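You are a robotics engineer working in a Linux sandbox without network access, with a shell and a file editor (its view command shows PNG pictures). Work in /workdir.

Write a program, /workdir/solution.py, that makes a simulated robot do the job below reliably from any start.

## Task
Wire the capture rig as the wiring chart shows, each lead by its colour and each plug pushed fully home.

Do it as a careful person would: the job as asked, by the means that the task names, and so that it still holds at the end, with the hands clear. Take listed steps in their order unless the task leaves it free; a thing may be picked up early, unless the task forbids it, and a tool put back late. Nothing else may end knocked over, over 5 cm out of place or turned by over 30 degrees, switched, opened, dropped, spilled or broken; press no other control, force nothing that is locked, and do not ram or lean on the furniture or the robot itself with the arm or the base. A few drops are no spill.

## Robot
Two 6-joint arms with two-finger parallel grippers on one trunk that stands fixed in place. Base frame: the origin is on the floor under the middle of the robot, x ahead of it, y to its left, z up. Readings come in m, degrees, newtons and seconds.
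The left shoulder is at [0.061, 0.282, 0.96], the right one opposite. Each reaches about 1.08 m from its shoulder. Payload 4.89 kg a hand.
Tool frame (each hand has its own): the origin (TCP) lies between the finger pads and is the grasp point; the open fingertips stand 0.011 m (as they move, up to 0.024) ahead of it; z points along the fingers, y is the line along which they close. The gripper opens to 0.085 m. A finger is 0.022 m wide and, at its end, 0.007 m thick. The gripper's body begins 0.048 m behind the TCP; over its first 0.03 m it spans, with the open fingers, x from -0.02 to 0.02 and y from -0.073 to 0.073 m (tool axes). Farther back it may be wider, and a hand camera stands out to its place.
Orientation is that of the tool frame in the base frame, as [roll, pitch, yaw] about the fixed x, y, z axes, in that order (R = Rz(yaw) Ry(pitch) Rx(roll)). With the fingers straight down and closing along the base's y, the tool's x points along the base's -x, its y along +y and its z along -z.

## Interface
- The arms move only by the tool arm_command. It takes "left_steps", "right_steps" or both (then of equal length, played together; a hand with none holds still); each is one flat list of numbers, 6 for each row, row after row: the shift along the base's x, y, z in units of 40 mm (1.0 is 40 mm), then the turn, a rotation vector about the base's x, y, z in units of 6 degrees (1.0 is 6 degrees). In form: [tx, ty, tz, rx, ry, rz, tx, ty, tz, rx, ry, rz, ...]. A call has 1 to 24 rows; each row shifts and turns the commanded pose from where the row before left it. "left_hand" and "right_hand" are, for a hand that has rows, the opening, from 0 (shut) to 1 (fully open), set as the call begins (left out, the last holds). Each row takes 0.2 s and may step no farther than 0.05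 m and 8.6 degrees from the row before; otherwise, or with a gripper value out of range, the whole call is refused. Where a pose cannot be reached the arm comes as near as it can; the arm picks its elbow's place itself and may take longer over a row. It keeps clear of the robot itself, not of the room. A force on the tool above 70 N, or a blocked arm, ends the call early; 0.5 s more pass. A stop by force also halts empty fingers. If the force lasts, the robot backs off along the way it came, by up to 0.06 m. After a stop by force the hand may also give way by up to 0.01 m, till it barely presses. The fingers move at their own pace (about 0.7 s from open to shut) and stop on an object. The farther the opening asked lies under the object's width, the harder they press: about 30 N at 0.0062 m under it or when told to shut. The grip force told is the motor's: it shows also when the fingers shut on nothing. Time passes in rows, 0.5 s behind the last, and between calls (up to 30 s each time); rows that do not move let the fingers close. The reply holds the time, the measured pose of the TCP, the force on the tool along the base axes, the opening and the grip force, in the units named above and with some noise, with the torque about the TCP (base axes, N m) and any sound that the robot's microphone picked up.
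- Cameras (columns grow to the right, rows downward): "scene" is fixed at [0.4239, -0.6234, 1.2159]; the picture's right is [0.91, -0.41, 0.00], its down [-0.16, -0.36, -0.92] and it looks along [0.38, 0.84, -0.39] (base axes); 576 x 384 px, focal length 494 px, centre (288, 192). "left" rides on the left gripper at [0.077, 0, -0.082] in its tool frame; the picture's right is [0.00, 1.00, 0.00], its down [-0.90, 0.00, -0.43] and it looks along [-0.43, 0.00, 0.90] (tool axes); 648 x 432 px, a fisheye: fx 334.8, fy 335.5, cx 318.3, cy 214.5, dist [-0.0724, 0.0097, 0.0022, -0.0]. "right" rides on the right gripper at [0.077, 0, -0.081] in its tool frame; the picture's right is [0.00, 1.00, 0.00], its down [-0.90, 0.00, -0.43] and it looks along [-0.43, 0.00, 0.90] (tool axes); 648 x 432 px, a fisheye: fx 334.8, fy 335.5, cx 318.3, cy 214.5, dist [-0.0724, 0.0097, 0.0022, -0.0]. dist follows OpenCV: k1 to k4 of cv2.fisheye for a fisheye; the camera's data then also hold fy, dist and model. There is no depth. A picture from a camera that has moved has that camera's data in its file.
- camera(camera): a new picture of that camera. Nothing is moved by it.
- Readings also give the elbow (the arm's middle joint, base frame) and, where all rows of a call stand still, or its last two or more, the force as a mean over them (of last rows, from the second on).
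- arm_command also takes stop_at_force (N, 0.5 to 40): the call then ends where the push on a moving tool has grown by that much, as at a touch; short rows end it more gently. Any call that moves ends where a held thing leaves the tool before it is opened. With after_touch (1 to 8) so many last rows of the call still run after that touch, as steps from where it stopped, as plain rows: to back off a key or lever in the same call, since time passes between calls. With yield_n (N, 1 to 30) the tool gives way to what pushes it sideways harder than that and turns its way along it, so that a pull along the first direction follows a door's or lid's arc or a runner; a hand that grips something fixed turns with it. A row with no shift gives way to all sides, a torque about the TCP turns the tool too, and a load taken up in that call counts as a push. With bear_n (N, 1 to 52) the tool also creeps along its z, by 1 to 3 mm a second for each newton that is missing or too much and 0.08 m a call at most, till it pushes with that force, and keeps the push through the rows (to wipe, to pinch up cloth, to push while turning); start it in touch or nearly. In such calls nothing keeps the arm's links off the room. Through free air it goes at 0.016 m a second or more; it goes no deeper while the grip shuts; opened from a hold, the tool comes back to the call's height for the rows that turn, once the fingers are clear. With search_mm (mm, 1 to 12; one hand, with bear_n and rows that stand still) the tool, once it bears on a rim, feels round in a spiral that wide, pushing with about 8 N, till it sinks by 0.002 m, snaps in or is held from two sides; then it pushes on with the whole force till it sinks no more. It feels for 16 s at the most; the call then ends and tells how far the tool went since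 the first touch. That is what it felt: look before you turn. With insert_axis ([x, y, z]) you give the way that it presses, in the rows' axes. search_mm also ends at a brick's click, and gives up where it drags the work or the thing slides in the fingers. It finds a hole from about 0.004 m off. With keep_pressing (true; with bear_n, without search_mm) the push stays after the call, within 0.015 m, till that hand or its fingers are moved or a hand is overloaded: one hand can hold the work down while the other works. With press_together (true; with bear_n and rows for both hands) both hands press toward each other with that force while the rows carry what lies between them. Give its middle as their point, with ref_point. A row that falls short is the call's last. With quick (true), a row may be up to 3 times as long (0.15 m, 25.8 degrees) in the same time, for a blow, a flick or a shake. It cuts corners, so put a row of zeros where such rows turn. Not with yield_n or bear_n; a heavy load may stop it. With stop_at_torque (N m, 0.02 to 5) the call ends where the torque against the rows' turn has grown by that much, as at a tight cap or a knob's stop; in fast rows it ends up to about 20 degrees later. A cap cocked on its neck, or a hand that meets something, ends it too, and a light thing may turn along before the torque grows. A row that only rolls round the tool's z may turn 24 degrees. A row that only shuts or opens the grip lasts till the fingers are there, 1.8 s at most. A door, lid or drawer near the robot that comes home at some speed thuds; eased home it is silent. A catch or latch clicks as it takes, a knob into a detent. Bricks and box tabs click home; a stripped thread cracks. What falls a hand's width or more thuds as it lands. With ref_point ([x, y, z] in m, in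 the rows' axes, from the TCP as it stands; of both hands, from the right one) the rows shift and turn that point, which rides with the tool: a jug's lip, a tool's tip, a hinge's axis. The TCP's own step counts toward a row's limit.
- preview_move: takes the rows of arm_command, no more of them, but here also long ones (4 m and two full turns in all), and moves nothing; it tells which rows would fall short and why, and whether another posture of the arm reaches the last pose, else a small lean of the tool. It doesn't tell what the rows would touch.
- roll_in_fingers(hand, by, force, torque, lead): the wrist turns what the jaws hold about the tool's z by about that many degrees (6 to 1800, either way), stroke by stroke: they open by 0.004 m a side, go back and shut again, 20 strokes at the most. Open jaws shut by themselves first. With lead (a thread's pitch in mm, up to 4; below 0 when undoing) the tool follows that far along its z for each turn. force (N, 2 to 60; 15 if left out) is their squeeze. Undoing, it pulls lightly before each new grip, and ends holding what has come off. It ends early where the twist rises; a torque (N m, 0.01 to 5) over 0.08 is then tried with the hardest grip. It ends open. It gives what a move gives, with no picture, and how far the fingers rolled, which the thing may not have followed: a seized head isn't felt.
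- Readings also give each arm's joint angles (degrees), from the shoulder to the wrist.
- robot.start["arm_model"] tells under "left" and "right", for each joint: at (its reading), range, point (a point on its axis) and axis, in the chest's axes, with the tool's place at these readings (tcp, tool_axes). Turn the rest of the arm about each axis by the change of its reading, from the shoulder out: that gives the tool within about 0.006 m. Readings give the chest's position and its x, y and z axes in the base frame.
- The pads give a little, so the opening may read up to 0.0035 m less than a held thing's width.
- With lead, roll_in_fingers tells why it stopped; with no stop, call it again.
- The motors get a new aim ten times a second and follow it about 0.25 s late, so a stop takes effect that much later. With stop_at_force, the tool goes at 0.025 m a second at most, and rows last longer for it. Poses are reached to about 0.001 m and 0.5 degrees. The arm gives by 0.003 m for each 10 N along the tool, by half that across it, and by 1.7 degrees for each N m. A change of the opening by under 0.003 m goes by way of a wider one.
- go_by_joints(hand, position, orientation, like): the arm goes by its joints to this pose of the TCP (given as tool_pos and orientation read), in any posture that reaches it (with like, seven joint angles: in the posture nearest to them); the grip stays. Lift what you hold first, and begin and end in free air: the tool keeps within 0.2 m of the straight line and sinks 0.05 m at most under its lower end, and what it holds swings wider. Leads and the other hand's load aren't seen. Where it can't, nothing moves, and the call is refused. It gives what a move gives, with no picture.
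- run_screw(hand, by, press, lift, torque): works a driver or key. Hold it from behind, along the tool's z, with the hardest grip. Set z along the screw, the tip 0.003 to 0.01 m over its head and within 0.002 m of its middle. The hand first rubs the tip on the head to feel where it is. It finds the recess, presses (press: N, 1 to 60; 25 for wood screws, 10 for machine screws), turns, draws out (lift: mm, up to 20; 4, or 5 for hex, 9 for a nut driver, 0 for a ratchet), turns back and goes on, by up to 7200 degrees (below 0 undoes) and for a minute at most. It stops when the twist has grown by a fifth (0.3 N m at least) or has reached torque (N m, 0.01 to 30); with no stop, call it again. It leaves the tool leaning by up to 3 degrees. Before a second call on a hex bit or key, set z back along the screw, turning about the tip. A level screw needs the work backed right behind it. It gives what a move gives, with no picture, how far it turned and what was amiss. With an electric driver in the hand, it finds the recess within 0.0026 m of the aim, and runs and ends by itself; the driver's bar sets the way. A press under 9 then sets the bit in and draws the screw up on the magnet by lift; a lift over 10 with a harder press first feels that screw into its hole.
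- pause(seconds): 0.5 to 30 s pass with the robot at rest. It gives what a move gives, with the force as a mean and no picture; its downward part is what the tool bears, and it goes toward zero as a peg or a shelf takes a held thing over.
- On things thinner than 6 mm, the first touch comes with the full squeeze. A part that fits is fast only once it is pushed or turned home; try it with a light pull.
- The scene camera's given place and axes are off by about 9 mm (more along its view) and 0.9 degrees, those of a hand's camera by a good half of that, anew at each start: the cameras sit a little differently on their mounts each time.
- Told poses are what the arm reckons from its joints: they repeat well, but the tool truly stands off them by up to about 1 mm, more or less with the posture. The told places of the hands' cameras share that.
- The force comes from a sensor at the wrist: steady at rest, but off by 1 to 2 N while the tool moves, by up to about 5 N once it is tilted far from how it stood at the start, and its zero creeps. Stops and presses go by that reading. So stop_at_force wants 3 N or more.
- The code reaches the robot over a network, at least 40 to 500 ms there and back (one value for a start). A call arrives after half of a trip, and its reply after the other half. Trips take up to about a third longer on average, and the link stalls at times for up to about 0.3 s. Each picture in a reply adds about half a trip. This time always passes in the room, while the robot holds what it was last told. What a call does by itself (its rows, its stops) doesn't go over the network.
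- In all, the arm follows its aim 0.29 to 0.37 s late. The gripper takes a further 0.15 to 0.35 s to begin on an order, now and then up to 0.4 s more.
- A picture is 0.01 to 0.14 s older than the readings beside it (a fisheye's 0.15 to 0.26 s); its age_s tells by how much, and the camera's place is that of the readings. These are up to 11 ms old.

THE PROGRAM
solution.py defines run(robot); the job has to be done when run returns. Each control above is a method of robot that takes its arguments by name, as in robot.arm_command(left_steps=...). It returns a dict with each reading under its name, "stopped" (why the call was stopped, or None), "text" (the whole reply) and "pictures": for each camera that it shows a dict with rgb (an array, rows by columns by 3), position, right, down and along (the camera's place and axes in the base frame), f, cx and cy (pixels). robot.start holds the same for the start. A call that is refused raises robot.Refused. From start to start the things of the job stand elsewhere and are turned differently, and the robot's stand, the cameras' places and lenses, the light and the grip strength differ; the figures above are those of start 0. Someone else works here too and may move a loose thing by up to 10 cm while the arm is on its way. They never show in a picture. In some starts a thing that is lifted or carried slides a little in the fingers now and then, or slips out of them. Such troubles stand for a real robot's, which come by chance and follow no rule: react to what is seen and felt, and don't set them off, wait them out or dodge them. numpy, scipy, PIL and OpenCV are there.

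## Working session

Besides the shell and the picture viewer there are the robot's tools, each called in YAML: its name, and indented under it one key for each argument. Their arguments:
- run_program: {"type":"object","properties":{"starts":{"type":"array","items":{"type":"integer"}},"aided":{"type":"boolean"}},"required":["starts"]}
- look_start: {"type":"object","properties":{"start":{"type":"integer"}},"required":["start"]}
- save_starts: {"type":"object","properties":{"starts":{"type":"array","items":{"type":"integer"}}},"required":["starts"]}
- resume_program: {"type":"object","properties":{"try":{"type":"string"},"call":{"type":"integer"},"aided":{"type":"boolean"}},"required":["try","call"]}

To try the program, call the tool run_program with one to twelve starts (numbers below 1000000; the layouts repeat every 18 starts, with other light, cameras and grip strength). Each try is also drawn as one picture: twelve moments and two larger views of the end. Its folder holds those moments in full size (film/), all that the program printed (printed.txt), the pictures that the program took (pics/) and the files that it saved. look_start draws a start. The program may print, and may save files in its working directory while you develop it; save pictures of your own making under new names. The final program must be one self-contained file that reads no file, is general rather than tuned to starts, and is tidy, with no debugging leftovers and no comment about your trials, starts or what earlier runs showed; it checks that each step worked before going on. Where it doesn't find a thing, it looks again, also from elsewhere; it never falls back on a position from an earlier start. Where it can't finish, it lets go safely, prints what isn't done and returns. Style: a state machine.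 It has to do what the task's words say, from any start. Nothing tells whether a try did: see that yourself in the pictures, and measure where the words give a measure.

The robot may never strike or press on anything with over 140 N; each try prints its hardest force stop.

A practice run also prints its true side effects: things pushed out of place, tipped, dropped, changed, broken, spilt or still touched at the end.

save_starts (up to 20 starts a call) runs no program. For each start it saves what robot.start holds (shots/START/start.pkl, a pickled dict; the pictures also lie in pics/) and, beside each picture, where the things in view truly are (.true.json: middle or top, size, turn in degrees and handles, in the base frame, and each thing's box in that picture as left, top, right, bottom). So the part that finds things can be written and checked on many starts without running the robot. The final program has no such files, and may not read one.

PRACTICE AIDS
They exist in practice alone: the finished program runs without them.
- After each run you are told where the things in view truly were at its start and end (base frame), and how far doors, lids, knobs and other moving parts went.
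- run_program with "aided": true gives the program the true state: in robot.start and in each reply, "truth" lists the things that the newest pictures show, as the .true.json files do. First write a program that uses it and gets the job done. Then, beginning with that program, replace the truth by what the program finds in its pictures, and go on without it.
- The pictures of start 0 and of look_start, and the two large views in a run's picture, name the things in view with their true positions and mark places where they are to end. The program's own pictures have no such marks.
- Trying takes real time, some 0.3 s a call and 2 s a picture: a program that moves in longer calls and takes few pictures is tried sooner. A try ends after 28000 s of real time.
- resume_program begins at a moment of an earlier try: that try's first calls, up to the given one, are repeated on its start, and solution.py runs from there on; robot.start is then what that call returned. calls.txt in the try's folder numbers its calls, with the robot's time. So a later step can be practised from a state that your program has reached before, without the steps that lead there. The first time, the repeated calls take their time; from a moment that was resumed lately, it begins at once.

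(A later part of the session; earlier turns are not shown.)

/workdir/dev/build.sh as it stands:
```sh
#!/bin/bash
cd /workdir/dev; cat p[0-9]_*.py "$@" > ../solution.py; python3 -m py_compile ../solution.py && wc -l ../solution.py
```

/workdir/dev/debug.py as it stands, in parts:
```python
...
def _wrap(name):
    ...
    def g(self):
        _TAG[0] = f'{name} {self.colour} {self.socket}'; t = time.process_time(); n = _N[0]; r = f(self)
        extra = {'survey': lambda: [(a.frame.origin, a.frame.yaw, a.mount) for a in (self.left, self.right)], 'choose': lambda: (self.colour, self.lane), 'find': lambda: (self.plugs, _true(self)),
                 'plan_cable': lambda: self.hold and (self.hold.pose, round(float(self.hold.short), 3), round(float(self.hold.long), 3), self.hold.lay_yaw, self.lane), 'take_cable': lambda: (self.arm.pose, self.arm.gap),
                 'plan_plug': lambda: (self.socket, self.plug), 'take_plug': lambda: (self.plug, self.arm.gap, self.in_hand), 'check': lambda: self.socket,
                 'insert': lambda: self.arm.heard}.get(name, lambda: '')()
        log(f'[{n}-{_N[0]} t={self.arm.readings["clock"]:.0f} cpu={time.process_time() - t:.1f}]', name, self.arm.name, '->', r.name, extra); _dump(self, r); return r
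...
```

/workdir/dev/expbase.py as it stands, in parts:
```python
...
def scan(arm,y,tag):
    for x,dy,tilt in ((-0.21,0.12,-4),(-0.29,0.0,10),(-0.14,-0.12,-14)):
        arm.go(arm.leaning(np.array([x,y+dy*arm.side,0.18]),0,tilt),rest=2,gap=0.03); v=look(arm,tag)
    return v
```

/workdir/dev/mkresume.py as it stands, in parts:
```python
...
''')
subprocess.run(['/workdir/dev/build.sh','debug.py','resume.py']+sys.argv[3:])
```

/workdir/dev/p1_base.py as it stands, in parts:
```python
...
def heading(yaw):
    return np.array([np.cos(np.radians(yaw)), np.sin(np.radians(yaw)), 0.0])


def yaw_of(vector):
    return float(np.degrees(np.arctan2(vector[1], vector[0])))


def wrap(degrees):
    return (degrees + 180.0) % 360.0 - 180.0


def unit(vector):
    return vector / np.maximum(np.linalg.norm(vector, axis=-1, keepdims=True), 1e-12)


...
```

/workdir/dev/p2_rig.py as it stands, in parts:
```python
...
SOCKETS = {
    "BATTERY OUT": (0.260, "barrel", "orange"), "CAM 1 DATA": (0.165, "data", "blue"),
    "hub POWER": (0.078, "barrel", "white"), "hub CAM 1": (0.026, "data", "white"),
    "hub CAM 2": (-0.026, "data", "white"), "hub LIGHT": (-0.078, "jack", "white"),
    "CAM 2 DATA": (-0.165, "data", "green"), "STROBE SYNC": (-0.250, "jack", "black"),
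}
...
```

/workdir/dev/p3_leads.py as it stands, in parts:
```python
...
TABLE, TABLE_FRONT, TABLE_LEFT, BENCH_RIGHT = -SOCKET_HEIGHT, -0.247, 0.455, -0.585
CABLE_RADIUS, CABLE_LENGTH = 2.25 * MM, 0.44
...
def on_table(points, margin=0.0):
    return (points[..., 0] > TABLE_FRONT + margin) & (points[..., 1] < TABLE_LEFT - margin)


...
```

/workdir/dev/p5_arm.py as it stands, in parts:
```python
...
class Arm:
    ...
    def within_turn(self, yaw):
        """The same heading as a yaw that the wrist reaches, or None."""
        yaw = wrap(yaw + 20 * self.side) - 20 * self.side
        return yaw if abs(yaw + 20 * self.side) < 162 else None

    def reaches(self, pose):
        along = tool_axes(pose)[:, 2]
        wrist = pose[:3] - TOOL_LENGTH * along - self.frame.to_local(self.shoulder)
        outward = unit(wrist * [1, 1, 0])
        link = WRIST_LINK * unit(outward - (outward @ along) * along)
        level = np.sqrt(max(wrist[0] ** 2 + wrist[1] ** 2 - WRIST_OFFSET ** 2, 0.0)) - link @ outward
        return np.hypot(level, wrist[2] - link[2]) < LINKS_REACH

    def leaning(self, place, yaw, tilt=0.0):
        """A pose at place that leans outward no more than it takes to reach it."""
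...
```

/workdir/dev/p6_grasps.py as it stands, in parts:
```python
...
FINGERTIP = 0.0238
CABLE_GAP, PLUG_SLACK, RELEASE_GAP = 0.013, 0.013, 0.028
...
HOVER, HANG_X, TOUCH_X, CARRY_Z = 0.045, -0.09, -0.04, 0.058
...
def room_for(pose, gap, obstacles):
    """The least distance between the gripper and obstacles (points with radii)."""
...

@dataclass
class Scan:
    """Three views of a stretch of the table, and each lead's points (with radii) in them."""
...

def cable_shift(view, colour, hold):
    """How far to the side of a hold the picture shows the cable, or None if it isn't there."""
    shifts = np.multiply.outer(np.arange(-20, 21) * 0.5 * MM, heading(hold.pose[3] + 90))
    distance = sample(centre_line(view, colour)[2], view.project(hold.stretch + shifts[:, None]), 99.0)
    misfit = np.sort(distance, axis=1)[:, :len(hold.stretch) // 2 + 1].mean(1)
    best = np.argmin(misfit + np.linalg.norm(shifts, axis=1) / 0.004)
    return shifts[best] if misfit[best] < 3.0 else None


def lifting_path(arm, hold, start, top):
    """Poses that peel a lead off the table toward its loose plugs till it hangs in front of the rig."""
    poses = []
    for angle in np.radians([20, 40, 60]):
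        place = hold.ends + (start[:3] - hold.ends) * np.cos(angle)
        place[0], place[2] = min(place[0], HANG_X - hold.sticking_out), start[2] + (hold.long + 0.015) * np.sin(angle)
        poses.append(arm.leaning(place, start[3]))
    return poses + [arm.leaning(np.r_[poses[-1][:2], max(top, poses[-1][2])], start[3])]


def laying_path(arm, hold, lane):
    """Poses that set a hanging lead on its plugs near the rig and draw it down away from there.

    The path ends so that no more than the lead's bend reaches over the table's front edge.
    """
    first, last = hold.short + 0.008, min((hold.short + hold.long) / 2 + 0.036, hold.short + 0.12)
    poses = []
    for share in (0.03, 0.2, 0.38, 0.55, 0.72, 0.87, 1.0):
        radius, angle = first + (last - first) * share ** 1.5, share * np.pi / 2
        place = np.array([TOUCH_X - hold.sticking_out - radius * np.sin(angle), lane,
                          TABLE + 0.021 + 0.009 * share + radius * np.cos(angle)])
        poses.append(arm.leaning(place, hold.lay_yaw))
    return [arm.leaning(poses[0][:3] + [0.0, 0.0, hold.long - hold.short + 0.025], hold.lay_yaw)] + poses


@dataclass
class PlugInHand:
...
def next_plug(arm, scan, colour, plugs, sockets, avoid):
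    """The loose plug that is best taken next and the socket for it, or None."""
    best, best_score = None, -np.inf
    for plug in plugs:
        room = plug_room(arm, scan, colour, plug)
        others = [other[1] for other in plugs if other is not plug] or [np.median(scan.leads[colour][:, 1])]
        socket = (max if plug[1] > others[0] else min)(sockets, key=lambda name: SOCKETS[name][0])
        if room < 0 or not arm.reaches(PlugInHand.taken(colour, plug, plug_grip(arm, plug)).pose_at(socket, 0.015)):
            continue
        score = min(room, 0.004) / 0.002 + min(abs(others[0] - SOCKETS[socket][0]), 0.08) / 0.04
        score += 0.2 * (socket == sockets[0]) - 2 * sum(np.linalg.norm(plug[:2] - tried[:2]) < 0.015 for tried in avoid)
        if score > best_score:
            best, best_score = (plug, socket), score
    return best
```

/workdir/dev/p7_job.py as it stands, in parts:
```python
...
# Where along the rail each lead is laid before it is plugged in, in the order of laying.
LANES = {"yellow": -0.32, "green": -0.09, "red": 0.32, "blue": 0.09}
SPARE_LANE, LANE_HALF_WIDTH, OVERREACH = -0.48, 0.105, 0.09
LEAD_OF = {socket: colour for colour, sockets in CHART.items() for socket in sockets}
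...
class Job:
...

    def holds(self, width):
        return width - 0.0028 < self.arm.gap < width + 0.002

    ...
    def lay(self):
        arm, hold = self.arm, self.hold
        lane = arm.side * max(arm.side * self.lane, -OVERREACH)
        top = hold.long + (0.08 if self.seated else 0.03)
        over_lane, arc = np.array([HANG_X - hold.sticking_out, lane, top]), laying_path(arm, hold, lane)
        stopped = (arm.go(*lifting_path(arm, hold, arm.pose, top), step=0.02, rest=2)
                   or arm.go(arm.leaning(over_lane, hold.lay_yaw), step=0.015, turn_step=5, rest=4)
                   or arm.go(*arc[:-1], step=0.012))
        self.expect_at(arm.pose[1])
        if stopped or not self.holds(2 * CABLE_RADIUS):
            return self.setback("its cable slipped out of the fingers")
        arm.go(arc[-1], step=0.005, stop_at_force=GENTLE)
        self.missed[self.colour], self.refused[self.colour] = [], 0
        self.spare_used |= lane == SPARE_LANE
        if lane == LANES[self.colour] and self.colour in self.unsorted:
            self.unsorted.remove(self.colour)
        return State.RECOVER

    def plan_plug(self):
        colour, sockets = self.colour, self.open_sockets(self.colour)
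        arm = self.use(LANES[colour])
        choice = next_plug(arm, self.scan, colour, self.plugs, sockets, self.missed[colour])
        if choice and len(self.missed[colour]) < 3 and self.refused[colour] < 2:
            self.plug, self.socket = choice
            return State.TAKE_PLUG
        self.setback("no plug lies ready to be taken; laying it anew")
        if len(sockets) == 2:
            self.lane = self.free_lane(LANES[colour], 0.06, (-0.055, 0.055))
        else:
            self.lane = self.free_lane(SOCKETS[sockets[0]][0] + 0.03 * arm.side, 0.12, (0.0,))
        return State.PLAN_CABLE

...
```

View /workdir/v/a.png

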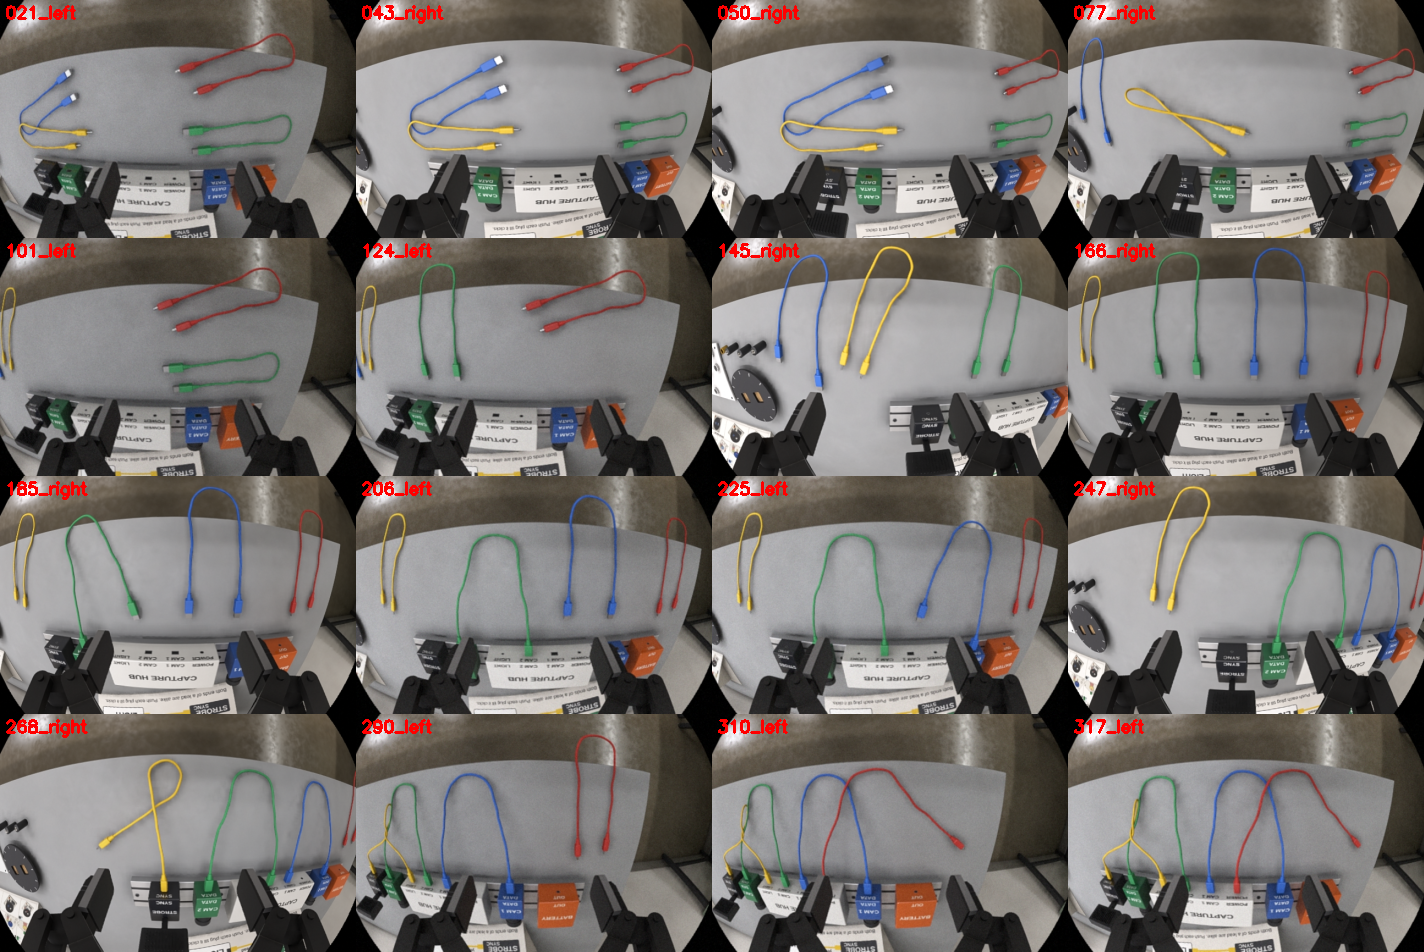

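```bash
cd /workdir/dev
python3 - <<'E'
s=open('p6_grasps.py').read()
a=s.index('@dataclass\nclass Hold'); b=s.index('def cable_shift')
s=s[:a]+'''def way_to_plugs(path, lengths):
    """The way that a lead opens, from its bend toward its plugs; short if it lies straight."""
    before, bend, after = np.array([np.interp(CABLE_LENGTH / 2 + np.array([-0.12, 0.0, 0.12]), lengths, values)
                                    for values in path.T]).T
    return ((before + after) / 2 - bend) * [1, 1, 0]


@dataclass
class Hold:
    """A grip on a cable, and how the lead will hang from it."""
    pose: np.ndarray
    stretch: np.ndarray     # places of the cable in and next to the jaws
    ends: np.ndarray        # where the loose plugs lie
    short: float            # the shortest and the longest length of cable that will hang
    long: float
    lay_yaw: float          # the tool's yaw that turns the plugs toward the rig
    offset: np.ndarray      # how far the plugs then hang out from under the fingers


def cable_hold(arm, scan, colour, path, lengths, anchored, crosswise, avoid):
    """The best grip for lifting a lead: its middle, or near the loose plug if the other is in. Or None."""
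    best, best_score = None, -np.inf
    opening, ends = way_to_plugs(path, lengths), path[0] if anchored else (path[0] + path[-1]) / 2
    for index in range(1, len(path) - 1):
        place, length, tangent = path[index], lengths[index], unit(path[index - 1] - path[index + 1])
        if anchored:
            amiss, short, long = abs(length - (0.09 if crosswise else 0.035)) / 0.06, length, length
        else:
            off_middle = abs(length - CABLE_LENGTH / 2) + max(lengths[0], 0.0)
            amiss, short, long = off_middle / 0.015, CABLE_LENGTH / 2 - off_middle, CABLE_LENGTH / 2 + off_middle
        lowest = TABLE + FINGERTIP - 0.002 if on_table(place, -0.024) else -np.inf
        if abs(tangent[2]) > 0.75 or not 0.012 < short <= CABLE_LENGTH / 2 or place[2] < lowest - FINGERTIP + 0.002:
            continue
        stretch = path[max(index - 3, 0):index + 4]
        dense = cKDTree(np.linspace(stretch[:-1], stretch[1:], 4).reshape(-1, 3))
        obstacles = scan.obstacles(colour, lambda points: dense.query(points)[0] < 0.0045)
        for flip in (1, -1):
            yaw = arm.within_turn(yaw_of(flip * tangent))
            if yaw is None:
                continue
            across = 90.0 * np.copysign(1, np.cross(opening, heading(yaw))[2])
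            if anchored:
                lay_yaw, along = across if crosswise else 90.0 - 90.0 * flip, flip
            else:
                lay_yaw = wrap(yaw - yaw_of(opening)) if np.linalg.norm(opening) > 0.05 else across
                along = heading(lay_yaw)[0]
            pose = np.r_[place[:2], max(place[2] + 0.014, lowest), yaw, 0.0, 0.0]
            room = room_for(pose, CABLE_GAP, obstacles)
            score = min(room, 0.003) / 0.0015 - amiss - abs(lay_yaw - yaw) / 400 - abs(yaw) / 600
            score -= 2 * sum(np.linalg.norm(place[:2] - tried[:2]) < 0.012 for tried in avoid)
            if room > -0.002 and score > best_score and abs(lay_yaw) < 115 and arm.reaches(pose):
                offset = 0.07 * along * heading(lay_yaw)
                best, best_score = Hold(pose, stretch, ends, short, min(long, 0.30), lay_yaw, offset), score
    return best


'''+s[b:]
a=s.index('def lifting_path'); b=s.index('@dataclass\nclass PlugInHand')
s=s[:a]+'''def lifting_path(arm, hold, start, top):
    """Poses that peel a lead off the table toward its loose plugs till it hangs in front of the rig."""
    poses, nearest = [], HANG_X - np.linalg.norm(hold.offset) / 2
    for angle in np.radians([20, 40, 60]):
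        place = hold.ends + (start[:3] - hold.ends) * np.cos(angle)
        place[0], place[2] = min(place[0], nearest), start[2] + (hold.long + 0.015) * np.sin(angle)
        poses.append(arm.leaning(place, start[3]))
    return poses + [arm.leaning(np.r_[poses[-1][:2], max(top, poses[-1][2])], start[3])]


def laying_path(arm, hold, lane):
    """Poses that set a hanging lead on its plugs near the rig and draw it down away from there.

    The path ends so that no more than the lead's bend reaches over the table's front edge.
    """
    first, last = hold.short + 0.008, min(CABLE_LENGTH / 2 + 0.034, hold.short + 0.08)
    poses = []
    for share in (0.03, 0.2, 0.38, 0.55, 0.72, 0.87, 1.0):
        radius, angle = first + (last - first) * share ** 1.5, share * np.pi / 2
        back = radius * np.sin(angle) + max(hold.offset[0], 0.0) * (1 - np.sin(angle))
        height = 0.021 + 0.009 * share + radius * np.cos(angle)
        poses.append(arm.leaning(np.array([TOUCH_X - back, lane - hold.offset[1], TABLE + height]), hold.lay_yaw))
    return [arm.leaning(poses[0][:3] + [0.0, 0.0, hold.long - hold.short + 0.025], hold.lay_yaw)] + poses


'''+s[b:]
s=s.replace('''        score = min(room, 0.004) / 0.002 + min(abs(others[0] - SOCKETS[socket][0]), 0.08) / 0.04
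''','''        apart = (SOCKETS[socket][0] - others[0]) * np.sign(plug[1] - others[0])
        score = min(room, 0.004) / 0.002 + np.clip(apart, -0.04, 0.08) / 0.04
''')
open('p6_grasps.py','w').write(s)

s=open('p7_job.py').read()
s=s.replace('np.array([HANG_X - hold.sticking_out, lane, top])','np.array([HANG_X, lane, top]) - hold.offset')
s=s.replace('{"yellow": -0.32, "green": -0.09, "red": 0.32, "blue": 0.09}','{"yellow": -0.30, "green": -0.09, "red": 0.30, "blue": 0.09}').replace('-0.48, 0.105, 0.09','-0.47, 0.095, 0.09')
s=s.replace('''        if choice and len(self.missed[colour]) < 3 and self.refused[colour] < 2:
''','''        all_safe = sum(on_table(plug, 0.045) for plug in self.plugs) >= len(sockets)
        if choice and (all_safe or len(sockets) == 1 or self.setbacks[colour] > 5) and not self.hopeless(colour):
''')
s=s.replace('''    def holds(self, width):''','''    def hopeless(self, colour):
        """Whether a lead's plugs have failed too often as it lies."""
        return len(self.missed[colour]) >= 3 or self.refused[colour] >= 2

    def holds(self, width):''')
open('p7_job.py','w').write(s)
s=open('debug.py').read()
s=s.replace("self.hold.lay_yaw, self.lane)","round(float(self.hold.lay_yaw)), self.hold.offset[:2], self.lane)")
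open('debug.py','w').write(s)
E
./build.sh debug.py
```

```text
1367 ../solution.py
```

run_program:
  starts: [40,31,41,47,48,50,52,42,46,51,53,38]

```text
start 40: the program ran to its end; ended at 1488 s after 606 calls; force stops 0; side effects: none; picture: runs/012_start40/film.png
truly, at the start (base frame, m): red lead middle [0.543, 0.243, 0.712]; red plug middle [0.597, 0.121, 0.746], turned 25.0 degrees; red plug middle [0.626, 0.169, 0.746], turned -47.0 degrees; blue lead middle [0.614, -0.202, 0.744]; blue plug middle [0.612, -0.058, 0.747], turned -6.0 degrees; blue plug middle [0.654, -0.085, 0.747], turned -6.0 degrees; green lead middle [0.663, 0.224, 0.743]; green plug middle [0.702, 0.09, 0.747], turned -155.0 degrees; green plug middle [0.741, 0.12, 0.747], turned -152.0 degrees; yellow lead middle [0.696, -0.143, 0.744]; yellow plug middle [0.729, -0.005, 0.746], turned -21.0 degrees; yellow plug middle [0.768, -0.036, 0.746], turned -23.0 degrees; roller post middle [0.683, -0.595, 0.764], turned -90.0 degrees; roller post middle [0.689, -0.65, 0.764], turned -90.0 degrees; roller post middle [0.683, -0.705, 0.764], turned -90.0 degrees; stage platter middle [0.823, -0.68, 0.759], turned -80.0 degrees
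truly, at the end (base frame, m): red lead middle [0.615, 0.088, 0.701]; red plug middle [0.798, 0.093, 0.79], turned -178.0 degrees; red plug middle [0.582, 0.088, 0.505], turned -7.0 degrees; blue lead middle [0.672, 0.103, 0.765]; blue plug middle [0.799, 0.18, 0.79], turned -90.0 degrees; blue plug middle [0.799, 0.041, 0.791], turned -90.0 degrees; green lead middle [0.672, -0.073, 0.766]; green plug middle [0.799, -0.149, 0.79], turned -90.0 degrees; green plug middle [0.799, -0.011, 0.791], turned -90.0 degrees; yellow lead middle [0.682, -0.142, 0.776]; yellow plug middle [0.8, -0.063, 0.79], turned 126.0 degrees; yellow plug middle [0.8, -0.235, 0.79], turned 40.0 degrees; roller post middle [0.683, -0.595, 0.764], turned -90.0 degrees; roller post middle [0.689, -0.65, 0.764], turned -90.0 degrees; roller post middle [0.683, -0.705, 0.764], turned -90.0 degrees; stage platter middle [0.823, -0.68, 0.759], turned -80.0 degrees
yellow lead: no plug lies ready to be taken; laying it anew
yellow lead: no plug lies ready to be taken; laying it anew
yellow lead: no plug lies ready to be taken; laying it anew
yellow lead: no plug lies ready to be taken; laying it anew
yellow lead: no plug lies ready to be taken; laying it anew
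red lead: no plug lies ready to be taken; laying it anew
red lead: no place to take its cable
red lead: no plug lies ready to be taken; laying it anew
yellow lead: no plug lies ready to be taken; laying it anew
yellow lead: no plug lies ready to be taken; laying it anew
yellow lead: its plug would not go into STROBE SYNC
yellow lead: no plug lies ready to be taken; laying it anew
yellow lead: no plug lies ready to be taken; laying it anew
red lead: no plug is fully home in hub POWER
red lead: no plug lies ready to be taken; laying it anew
red lead: no place to take its cable
red lead: no plug lies ready to be taken; laying it anew
red lead: no place to take its cable
red lead: no plug lies ready to be taken; laying it anew
red lead: no place to take its cable
red lead: no plug lies ready to be taken; laying it anew
red lead: no plug is fully home in BATTERY OUT
Not done: the red lead is not plugged into BATTERY OUT.

start 31: the program ran to its end; ended at 1082 s after 492 calls; force stops 0; side effects: none; picture: runs/012_start31/film.png
truly, at the start (base frame, m): red lead middle [0.745, 0.132, 0.76]; red plug middle [0.646, 0.035, 0.746], turned -151.0 degrees; red plug middle [0.704, 0.02, 0.746], turned -118.0 degrees; blue lead middle [0.705, -0.339, 0.743]; blue plug middle [0.681, -0.199, 0.747], turned 0.0 degrees; blue plug middle [0.729, -0.214, 0.747], turned 0.0 degrees; green lead middle [0.735, 0.105, 0.744]; green plug middle [0.763, -0.039, 0.747], turned -158.0 degrees; green plug middle [0.835, 0.019, 0.747], turned -146.0 degrees; yellow lead middle [0.765, -0.274, 0.743]; yellow plug middle [0.755, -0.129, 0.746], turned -15.0 degrees; yellow plug middle [0.798, -0.157, 0.746], turned -15.0 degrees
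truly, at the end (base frame, m): red lead middle [0.704, 0.226, 0.758]; red plug middle [0.848, 0.175, 0.79], turned 90.0 degrees; red plug middle [0.789, 0.194, 0.746], turned 86.0 degrees; blue lead middle [0.722, 0.007, 0.766]; blue plug middle [0.849, 0.08, 0.79], turned -90.0 degrees; blue plug middle [0.85, -0.059, 0.79], turned -90.0 degrees; green lead middle [0.722, -0.176, 0.764]; green plug middle [0.85, -0.25, 0.79], turned -90.0 degrees; green plug middle [0.85, -0.11, 0.79], turned -90.0 degrees; yellow lead middle [0.726, -0.262, 0.766]; yellow plug middle [0.85, -0.163, 0.79], turned -90.0 degrees; yellow plug middle [0.85, -0.335, 0.79], turned -90.0 degrees; roller post middle [0.733, -0.695, 0.764], turned -90.0 degrees; roller post middle [0.739, -0.75, 0.764], turned -90.0 degrees
red lead: no plug lies ready to be taken; laying it anew
red lead: no plug lies ready to be taken; laying it anew
red lead: no plug lies ready to be taken; laying it anew
red lead: no plug is fully home in BATTERY OUT
red lead: no plug lies ready to be taken; laying it anew
red lead: no plug is fully home in BATTERY OUT
red lead: no plug lies ready to be taken; laying it anew
red lead: no plug lies ready to be taken; laying it anew
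red lead: no place to take its cable
red lead: no plug lies ready to be taken; laying it anew
red lead: no plug lies ready to be taken; laying it anew
red lead: no plug is fully home in hub POWER
Not done: the red lead is not plugged into hub POWER.

start 41: the program ran to its end; ended at 632 s after 300 calls; force stops 0; side effects: none; picture: runs/012_start41/film.png
truly, at the start (base frame, m): red lead middle [0.583, 0.292, 0.742]; red plug middle [0.641, 0.164, 0.746], turned -146.0 degrees; red plug middle [0.672, 0.204, 0.746], turned -146.0 degrees; blue lead middle [0.611, -0.188, 0.743]; blue plug middle [0.594, -0.047, 0.747], turned -2.0 degrees; blue plug middle [0.641, -0.065, 0.747], turned -2.0 degrees; green lead middle [0.708, 0.208, 0.743]; green plug middle [0.722, 0.065, 0.747], turned -159.0 degrees; green plug middle [0.761, 0.097, 0.747], turned -159.0 degrees; yellow lead middle [0.765, -0.155, 0.743]; yellow plug middle [0.716, -0.022, 0.746], turned 11.0 degrees; yellow plug middle [0.766, -0.028, 0.746], turned 11.0 degrees; roller post middle [0.683, -0.595, 0.764], turned -90.0 degrees
truly, at the end (base frame, m): red lead middle [0.675, 0.188, 0.768]; red plug middle [0.797, 0.093, 0.791], turned -91.0 degrees; red plug middle [0.797, 0.275, 0.791], turned -90.0 degrees; blue lead middle [0.672, 0.107, 0.765]; blue plug middle [0.8, 0.18, 0.79], turned -90.0 degrees; blue plug middle [0.799, 0.041, 0.79], turned -90.0 degrees; green lead middle [0.673, -0.068, 0.765]; green plug middle [0.799, -0.15, 0.79], turned -90.0 degrees; green plug middle [0.8, -0.011, 0.79], turned -90.0 degrees; yellow lead middle [0.674, -0.152, 0.766]; yellow plug middle [0.8, -0.063, 0.79], turned -90.0 degrees; yellow plug middle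 [0.8, -0.235, 0.79], turned -90.0 degrees; roller post middle [0.683, -0.595, 0.764], turned -90.0 degrees; roller post middle [0.689, -0.65, 0.764], turned -90.0 degrees; roller post middle [0.683, -0.705, 0.764], turned -90.0 degrees; stage platter middle [0.823, -0.68, 0.759], turned -80.0 degrees
All eight plugs are home.

start 47: the program ran to its end; ended at 666 s after 294 calls; force stops 0; side effects: none; picture: runs/012_start47/film.png
truly, at the start (base frame, m): red lead middle [0.576, 0.177, 0.741]; red plug middle [0.603, 0.039, 0.746], turned -159.0 degrees; red plug middle [0.643, 0.071, 0.746], turned -159.0 degrees; blue lead middle [0.628, -0.257, 0.743]; blue plug middle [0.645, -0.116, 0.747], turned -16.0 degrees; blue plug middle [0.686, -0.145, 0.747], turned -16.0 degrees; green lead middle [0.76, 0.149, 0.743]; green plug middle [0.741, 0.008, 0.747], turned -178.0 degrees; green plug middle [0.789, 0.026, 0.747], turned -178.0 degrees; yellow lead middle [0.744, -0.211, 0.743]; yellow plug middle [0.72, -0.07, 0.746], turned 0.0 degrees; yellow plug middle [0.768, -0.086, 0.746], turned 0.0 degrees
truly, at the end (base frame, m): red lead middle [0.675, 0.137, 0.766]; red plug middle [0.798, 0.043, 0.79], turned -90.0 degrees; red plug middle [0.798, 0.225, 0.79], turned -90.0 degrees; blue lead middle [0.672, 0.057, 0.765]; blue plug middle [0.799, 0.13, 0.79], turned -90.0 degrees; blue plug middle [0.799, -0.009, 0.791], turned -90.0 degrees; green lead middle [0.672, -0.126, 0.764]; green plug middle [0.8, -0.2, 0.79], turned -90.0 degrees; green plug middle [0.8, -0.061, 0.79], turned -90.0 degrees; yellow lead middle [0.674, -0.202, 0.766]; yellow plug middle [0.8, -0.113, 0.79], turned -90.0 degrees; yellow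 plug middle [0.8, -0.285, 0.79], turned -90.0 degrees; roller post middle [0.683, -0.645, 0.764], turned -90.0 degrees; roller post middle [0.689, -0.7, 0.764], turned -90.0 degrees; roller post middle [0.683, -0.755, 0.764], turned -90.0 degrees
All eight plugs are home.

start 48: the program ran to its end; ended at 651 s after 297 calls; force stops 0; side effects: none; picture: runs/012_start48/film.png
truly, at the start (base frame, m): red lead middle [0.58, 0.193, 0.741]; red plug middle [0.64, 0.066, 0.746], turned -145.0 degrees; red plug middle [0.671, 0.107, 0.746], turned -145.0 degrees; blue lead middle [0.584, -0.151, 0.742]; blue plug middle [0.617, -0.013, 0.747], turned -23.0 degrees; blue plug middle [0.655, -0.046, 0.747], turned -23.0 degrees; green lead middle [0.776, 0.231, 0.743]; green plug middle [0.725, 0.105, 0.747], turned 156.0 degrees; green plug middle [0.775, 0.1, 0.747], turned 156.0 degrees; yellow lead middle [0.724, -0.234, 0.743]; yellow plug middle [0.732, -0.091, 0.746], turned -13.0 degrees; yellow plug middle [0.776, -0.117, 0.746], turned -13.0 degrees
truly, at the end (base frame, m): red lead middle [0.675, 0.138, 0.767]; red plug middle [0.798, 0.043, 0.791], turned -90.0 degrees; red plug middle [0.798, 0.225, 0.79], turned -90.0 degrees; blue lead middle [0.672, 0.057, 0.765]; blue plug middle [0.799, 0.13, 0.79], turned -90.0 degrees; blue plug middle [0.799, -0.009, 0.79], turned -90.0 degrees; green lead middle [0.673, -0.141, 0.765]; green plug middle [0.8, -0.2, 0.79], turned -90.0 degrees; green plug middle [0.799, -0.061, 0.79], turned -90.0 degrees; yellow lead middle [0.674, -0.202, 0.767]; yellow plug middle [0.8, -0.113, 0.79], turned -90.0 degrees; yellow plug middle [0.8, -0.285, 0.79], turned -90.0 degrees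; roller post middle [0.683, -0.645, 0.764], turned -90.0 degrees; roller post middle [0.689, -0.7, 0.764], turned -90.0 degrees; roller post middle [0.683, -0.755, 0.764], turned -90.0 degrees
All eight plugs are home.

start 50: the program ran to its end; ended at 659 s after 300 calls; force stops 0; side effects: none; picture: runs/012_start50/film.png
truly, at the start (base frame, m): red lead middle [0.644, 0.273, 0.743]; red plug middle [0.604, 0.139, 0.746], turned 173.0 degrees; red plug middle [0.654, 0.149, 0.746], turned 173.0 degrees; blue lead middle [0.597, -0.21, 0.743]; blue plug middle [0.601, -0.068, 0.747], turned -11.0 degrees; blue plug middle [0.645, -0.092, 0.747], turned -11.0 degrees; green lead middle [0.675, 0.163, 0.744]; green plug middle [0.665, 0.019, 0.747], turned -155.0 degrees; green plug middle [0.701, 0.054, 0.747], turned -155.0 degrees; yellow lead middle [0.776, -0.182, 0.743]; yellow plug middle [0.716, -0.06, 0.746], turned 29.0 degrees; yellow plug middle [0.766, -0.051, 0.746], turned 29.0 degrees; roller post middle [0.683, -0.595, 0.764], turned -90.0 degrees; roller post middle [0.689, -0.65, 0.764], turned -90.0 degrees
truly, at the end (base frame, m): red lead middle [0.675, 0.188, 0.767]; red plug middle [0.798, 0.093, 0.79], turned -90.0 degrees; red plug middle [0.797, 0.275, 0.791], turned -90.0 degrees; blue lead middle [0.672, 0.107, 0.765]; blue plug middle [0.799, 0.18, 0.79], turned -90.0 degrees; blue plug middle [0.799, 0.041, 0.79], turned -90.0 degrees; green lead middle [0.679, -0.052, 0.765]; green plug middle [0.8, -0.15, 0.79], turned -90.0 degrees; green plug middle [0.799, -0.011, 0.79], turned -90.0 degrees; yellow lead middle [0.675, -0.139, 0.766]; yellow plug middle [0.8, -0.063, 0.79], turned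 -90.0 degrees; yellow plug middle [0.8, -0.235, 0.79], turned -90.0 degrees; roller post middle [0.683, -0.595, 0.764], turned -90.0 degrees; roller post middle [0.689, -0.65, 0.764], turned -90.0 degrees; roller post middle [0.683, -0.705, 0.764], turned -90.0 degrees; stage platter middle [0.823, -0.68, 0.759], turned -80.0 degrees
All eight plugs are home.

start 52: the program ran to its end; ended at 674 s after 314 calls; force stops 0; side effects: none; picture: runs/012_start52/film.png
truly, at the start (base frame, m): red lead middle [0.706, 0.26, 0.743]; red plug middle [0.685, 0.121, 0.746], turned -179.0 degrees; red plug middle [0.732, 0.137, 0.746], turned -179.0 degrees; blue lead middle [0.636, -0.182, 0.742]; blue plug middle [0.656, -0.041, 0.747], turned -17.0 degrees; blue plug middle [0.697, -0.071, 0.747], turned -17.0 degrees; green lead middle [0.81, 0.253, 0.743]; green plug middle [0.769, 0.119, 0.747], turned 167.0 degrees; green plug middle [0.819, 0.124, 0.747], turned 167.0 degrees; yellow lead middle [0.792, -0.123, 0.743]; yellow plug middle [0.755, 0.014, 0.746], turned 6.0 degrees; yellow plug middle [0.804, 0.003, 0.746], turned 6.0 degrees
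truly, at the end (base frame, m): red lead middle [0.725, 0.237, 0.767]; red plug middle [0.848, 0.143, 0.79], turned -90.0 degrees; red plug middle [0.847, 0.325, 0.791], turned -89.0 degrees; blue lead middle [0.722, 0.158, 0.764]; blue plug middle [0.849, 0.23, 0.79], turned -90.0 degrees; blue plug middle [0.85, 0.091, 0.79], turned -90.0 degrees; green lead middle [0.722, -0.034, 0.764]; green plug middle [0.849, -0.1, 0.79], turned -90.0 degrees; green plug middle [0.85, 0.039, 0.79], turned -90.0 degrees; yellow lead middle [0.724, -0.102, 0.766]; yellow plug middle [0.85, -0.013, 0.79], turned -90.0 degrees; yellow plug middle [0.85, -0.185, 0.79], turned -90.0 degrees; roller post middle [0.733, -0.545, 0.764], turned -90.0 degrees; roller post middle [0.739, -0.6, 0.764], turned -90.0 degrees; roller post middle [0.733, -0.655, 0.764], turned -90.0 degrees
green lead: no plug lies ready to be taken; laying it anew
All eight plugs are home.

start 42: the program ran to its end; ended at 630 s after 292 calls; force stops 0; side effects: none; picture: runs/012_start42/film.png
truly, at the start (base frame, m): red lead middle [0.665, 0.211, 0.743]; red plug middle [0.615, 0.085, 0.746], turned 171.0 degrees; red plug middle [0.664, 0.083, 0.746], turned 172.0 degrees; blue lead middle [0.685, -0.135, 0.743]; blue plug middle [0.742, -0.012, 0.747], turned -23.0 degrees; blue plug middle [0.78, -0.045, 0.747], turned -23.0 degrees; green lead middle [0.732, 0.229, 0.744]; green plug middle [0.746, 0.086, 0.747], turned -170.0 degrees; green plug middle [0.776, 0.115, 0.747], turned -166.0 degrees; yellow lead middle [0.773, -0.265, 0.743]; yellow plug middle [0.733, -0.128, 0.746], turned 7.0 degrees; yellow plug middle [0.783, -0.138, 0.746], turned 7.0 degrees
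truly, at the end (base frame, m): red lead middle [0.675, 0.188, 0.767]; red plug middle [0.797, 0.093, 0.791], turned -90.0 degrees; red plug middle [0.797, 0.275, 0.791], turned -89.0 degrees; blue lead middle [0.674, 0.123, 0.765]; blue plug middle [0.799, 0.18, 0.79], turned -90.0 degrees; blue plug middle [0.799, 0.041, 0.791], turned -90.0 degrees; green lead middle [0.672, -0.076, 0.764]; green plug middle [0.8, -0.15, 0.79], turned -90.0 degrees; green plug middle [0.8, -0.011, 0.79], turned -90.0 degrees; yellow lead middle [0.674, -0.152, 0.766]; yellow plug middle [0.8, -0.063, 0.79], turned -90.0 degrees; yellow plug middle [0.8, -0.235, 0.79], turned -90.0 degrees; roller post middle [0.683, -0.595, 0.764], turned -90.0 degrees; roller post middle [0.689, -0.65, 0.764], turned -90.0 degrees; roller post middle [0.683, -0.705, 0.764], turned -90.0 degrees; stage platter middle [0.823, -0.68, 0.759], turned -80.0 degrees
All eight plugs are home.

start 46: the program ran to its end; ended at 681 s after 309 calls; force stops 0; side effects: none; picture: runs/012_start46/film.png
truly, at the start (base frame, m): red lead middle [0.726, 0.328, 0.743]; red plug middle [0.687, 0.193, 0.746], turned 173.0 degrees; red plug middle [0.736, 0.204, 0.746], turned 173.0 degrees; blue lead middle [0.748, -0.21, 0.746]; blue plug middle [0.673, -0.088, 0.747], turned 21.0 degrees; blue plug middle [0.725, -0.086, 0.748], turned 20.0 degrees; green lead middle [0.795, 0.213, 0.743]; green plug middle [0.783, 0.071, 0.747], turned -175.0 degrees; green plug middle [0.83, 0.091, 0.747], turned -175.0 degrees; yellow lead middle [0.766, -0.148, 0.744]; yellow plug middle [0.784, -0.01, 0.746], turned -16.0 degrees; yellow plug middle [0.827, -0.033, 0.746], turned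 -17.0 degrees
truly, at the end (base frame, m): red lead middle [0.725, 0.237, 0.765]; red plug middle [0.848, 0.143, 0.79], turned -90.0 degrees; red plug middle [0.848, 0.325, 0.79], turned -90.0 degrees; blue lead middle [0.723, 0.157, 0.763]; blue plug middle [0.849, 0.23, 0.79], turned -90.0 degrees; blue plug middle [0.849, 0.091, 0.79], turned -90.0 degrees; green lead middle [0.722, -0.027, 0.765]; green plug middle [0.849, -0.1, 0.79], turned -90.0 degrees; green plug middle [0.85, 0.039, 0.79], turned -90.0 degrees; yellow lead middle [0.724, -0.097, 0.771]; yellow plug middle [0.85, -0.013, 0.79], turned 49.0 degrees; yellow plug middle [0.85, -0.185, 0.79], turned -90.0 degrees; roller post middle [0.733, -0.545, 0.764], turned -90.0 degrees; roller post middle [0.739, -0.6, 0.764], turned -90.0 degrees; roller post middle [0.733, -0.655, 0.764], turned -90.0 degrees
All eight plugs are home.

start 51: the program ran to its end; ended at 634 s after 304 calls; force stops 0; side effects: none; picture: runs/012_start51/film.png
truly, at the start (base frame, m): red lead middle [0.66, 0.169, 0.744]; red plug middle [0.667, 0.026, 0.746], turned -169.0 degrees; red plug middle [0.711, 0.059, 0.746], turned -166.0 degrees; blue lead middle [0.711, -0.207, 0.744]; blue plug middle [0.681, -0.069, 0.747], turned 4.0 degrees; blue plug middle [0.73, -0.081, 0.747], turned 1.0 degrees; green lead middle [0.723, 0.196, 0.744]; green plug middle [0.774, 0.063, 0.747], turned -150.0 degrees; green plug middle [0.807, 0.101, 0.747], turned -150.0 degrees; yellow lead middle [0.741, -0.236, 0.744]; yellow plug middle [0.782, -0.11, 0.747], turned -32.0 degrees; yellow plug middle [0.815, -0.124, 0.746], turned -23.0 degrees
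truly, at the end (base frame, m): red lead middle [0.725, 0.138, 0.767]; red plug middle [0.848, 0.043, 0.79], turned -90.0 degrees; red plug middle [0.847, 0.225, 0.791], turned -89.0 degrees; blue lead middle [0.722, 0.057, 0.764]; blue plug middle [0.85, 0.13, 0.79], turned -90.0 degrees; blue plug middle [0.85, -0.009, 0.79], turned -90.0 degrees; green lead middle [0.722, -0.126, 0.765]; green plug middle [0.85, -0.2, 0.79], turned -90.0 degrees; green plug middle [0.849, -0.061, 0.79], turned -90.0 degrees; yellow lead middle [0.724, -0.202, 0.766]; yellow plug middle [0.85, -0.113, 0.79], turned -90.0 degrees; yellow plug middle [0.85, -0.285, 0.789], turned -90.0 degrees; roller post middle [0.733, -0.645, 0.764], turned -90.0 degrees; roller post middle [0.739, -0.7, 0.764], turned -90.0 degrees; roller post middle [0.733, -0.755, 0.764], turned -90.0 degrees
All eight plugs are home.

start 53: the program ran to its end; ended at 641 s after 294 calls; force stops 0; side effects: none; picture: runs/012_start53/film.png
truly, at the start (base frame, m): red lead middle [0.614, 0.22, 0.743]; red plug middle [0.635, 0.081, 0.746], turned -162.0 degrees; red plug middle [0.675, 0.111, 0.746], turned -162.0 degrees; blue lead middle [0.697, -0.183, 0.744]; blue plug middle [0.612, -0.065, 0.747], turned 30.0 degrees; blue plug middle [0.661, -0.067, 0.747], turned 28.0 degrees; green lead middle [0.762, 0.177, 0.743]; green plug middle [0.721, 0.044, 0.747], turned 167.0 degrees; green plug middle [0.772, 0.049, 0.747], turned 167.0 degrees; yellow lead middle [0.769, -0.206, 0.743]; yellow plug middle [0.723, -0.072, 0.746], turned 11.0 degrees; yellow plug middle [0.773, -0.079, 0.746], turned 9.0 degrees
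truly, at the end (base frame, m): red lead middle [0.675, 0.188, 0.767]; red plug middle [0.798, 0.093, 0.79], turned -90.0 degrees; red plug middle [0.797, 0.275, 0.791], turned -90.0 degrees; blue lead middle [0.672, 0.108, 0.765]; blue plug middle [0.8, 0.18, 0.79], turned -90.0 degrees; blue plug middle [0.8, 0.041, 0.79], turned -90.0 degrees; green lead middle [0.672, -0.083, 0.766]; green plug middle [0.799, -0.15, 0.79], turned -90.0 degrees; green plug middle [0.799, -0.011, 0.791], turned -90.0 degrees; yellow lead middle [0.674, -0.152, 0.767]; yellow plug middle [0.8, -0.063, 0.79], turned -90.0 degrees; yellow plug middle [0.8, -0.235, 0.79], turned -90.0 degrees; roller post middle [0.683, -0.595, 0.764], turned -90.0 degrees; roller post middle [0.689, -0.65, 0.764], turned -90.0 degrees; roller post middle [0.683, -0.705, 0.764], turned -90.0 degrees; stage platter middle [0.823, -0.68, 0.759], turned -80.0 degrees
All eight plugs are home.

start 38: the program ran to its end; ended at 695 s after 297 calls; force stops 0; side effects: none; picture: runs/012_start38/film.png
truly, at the start (base frame, m): red lead middle [0.613, 0.282, 0.743]; red plug middle [0.622, 0.142, 0.746], turned -167.0 degrees; red plug middle [0.665, 0.168, 0.746], turned -167.0 degrees; blue lead middle [0.691, -0.238, 0.745]; blue plug middle [0.607, -0.125, 0.747], turned 26.0 degrees; blue plug middle [0.66, -0.114, 0.747], turned 24.0 degrees; green lead middle [0.772, 0.277, 0.743]; green plug middle [0.72, 0.147, 0.747], turned 162.0 degrees; green plug middle [0.771, 0.148, 0.747], turned 162.0 degrees; yellow lead middle [0.695, -0.164, 0.743]; yellow plug middle [0.703, -0.022, 0.746], turned -13.0 degrees; yellow plug middle [0.746, -0.048, 0.746], turned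 -11.0 degrees
truly, at the end (base frame, m): red lead middle [0.675, 0.187, 0.766]; red plug middle [0.798, 0.093, 0.79], turned -90.0 degrees; red plug middle [0.798, 0.275, 0.79], turned -90.0 degrees; blue lead middle [0.672, 0.107, 0.765]; blue plug middle [0.8, 0.18, 0.79], turned -90.0 degrees; blue plug middle [0.799, 0.041, 0.79], turned -90.0 degrees; green lead middle [0.672, -0.084, 0.765]; green plug middle [0.799, -0.15, 0.79], turned -90.0 degrees; green plug middle [0.8, -0.011, 0.79], turned -90.0 degrees; yellow lead middle [0.674, -0.153, 0.766]; yellow plug middle [0.8, -0.063, 0.79], turned -90.0 degrees; yellow plug middle [0.8, -0.235, 0.79], turned -90.0 degrees; roller post middle [0.683, -0.595, 0.764], turned -90.0 degrees; roller post middle [0.689, -0.65, 0.764], turned -90.0 degrees; roller post middle [0.683, -0.705, 0.764], turned -90.0 degrees; stage platter middle [0.823, -0.68, 0.759], turned -80.0 degrees
All eight plugs are home.
```

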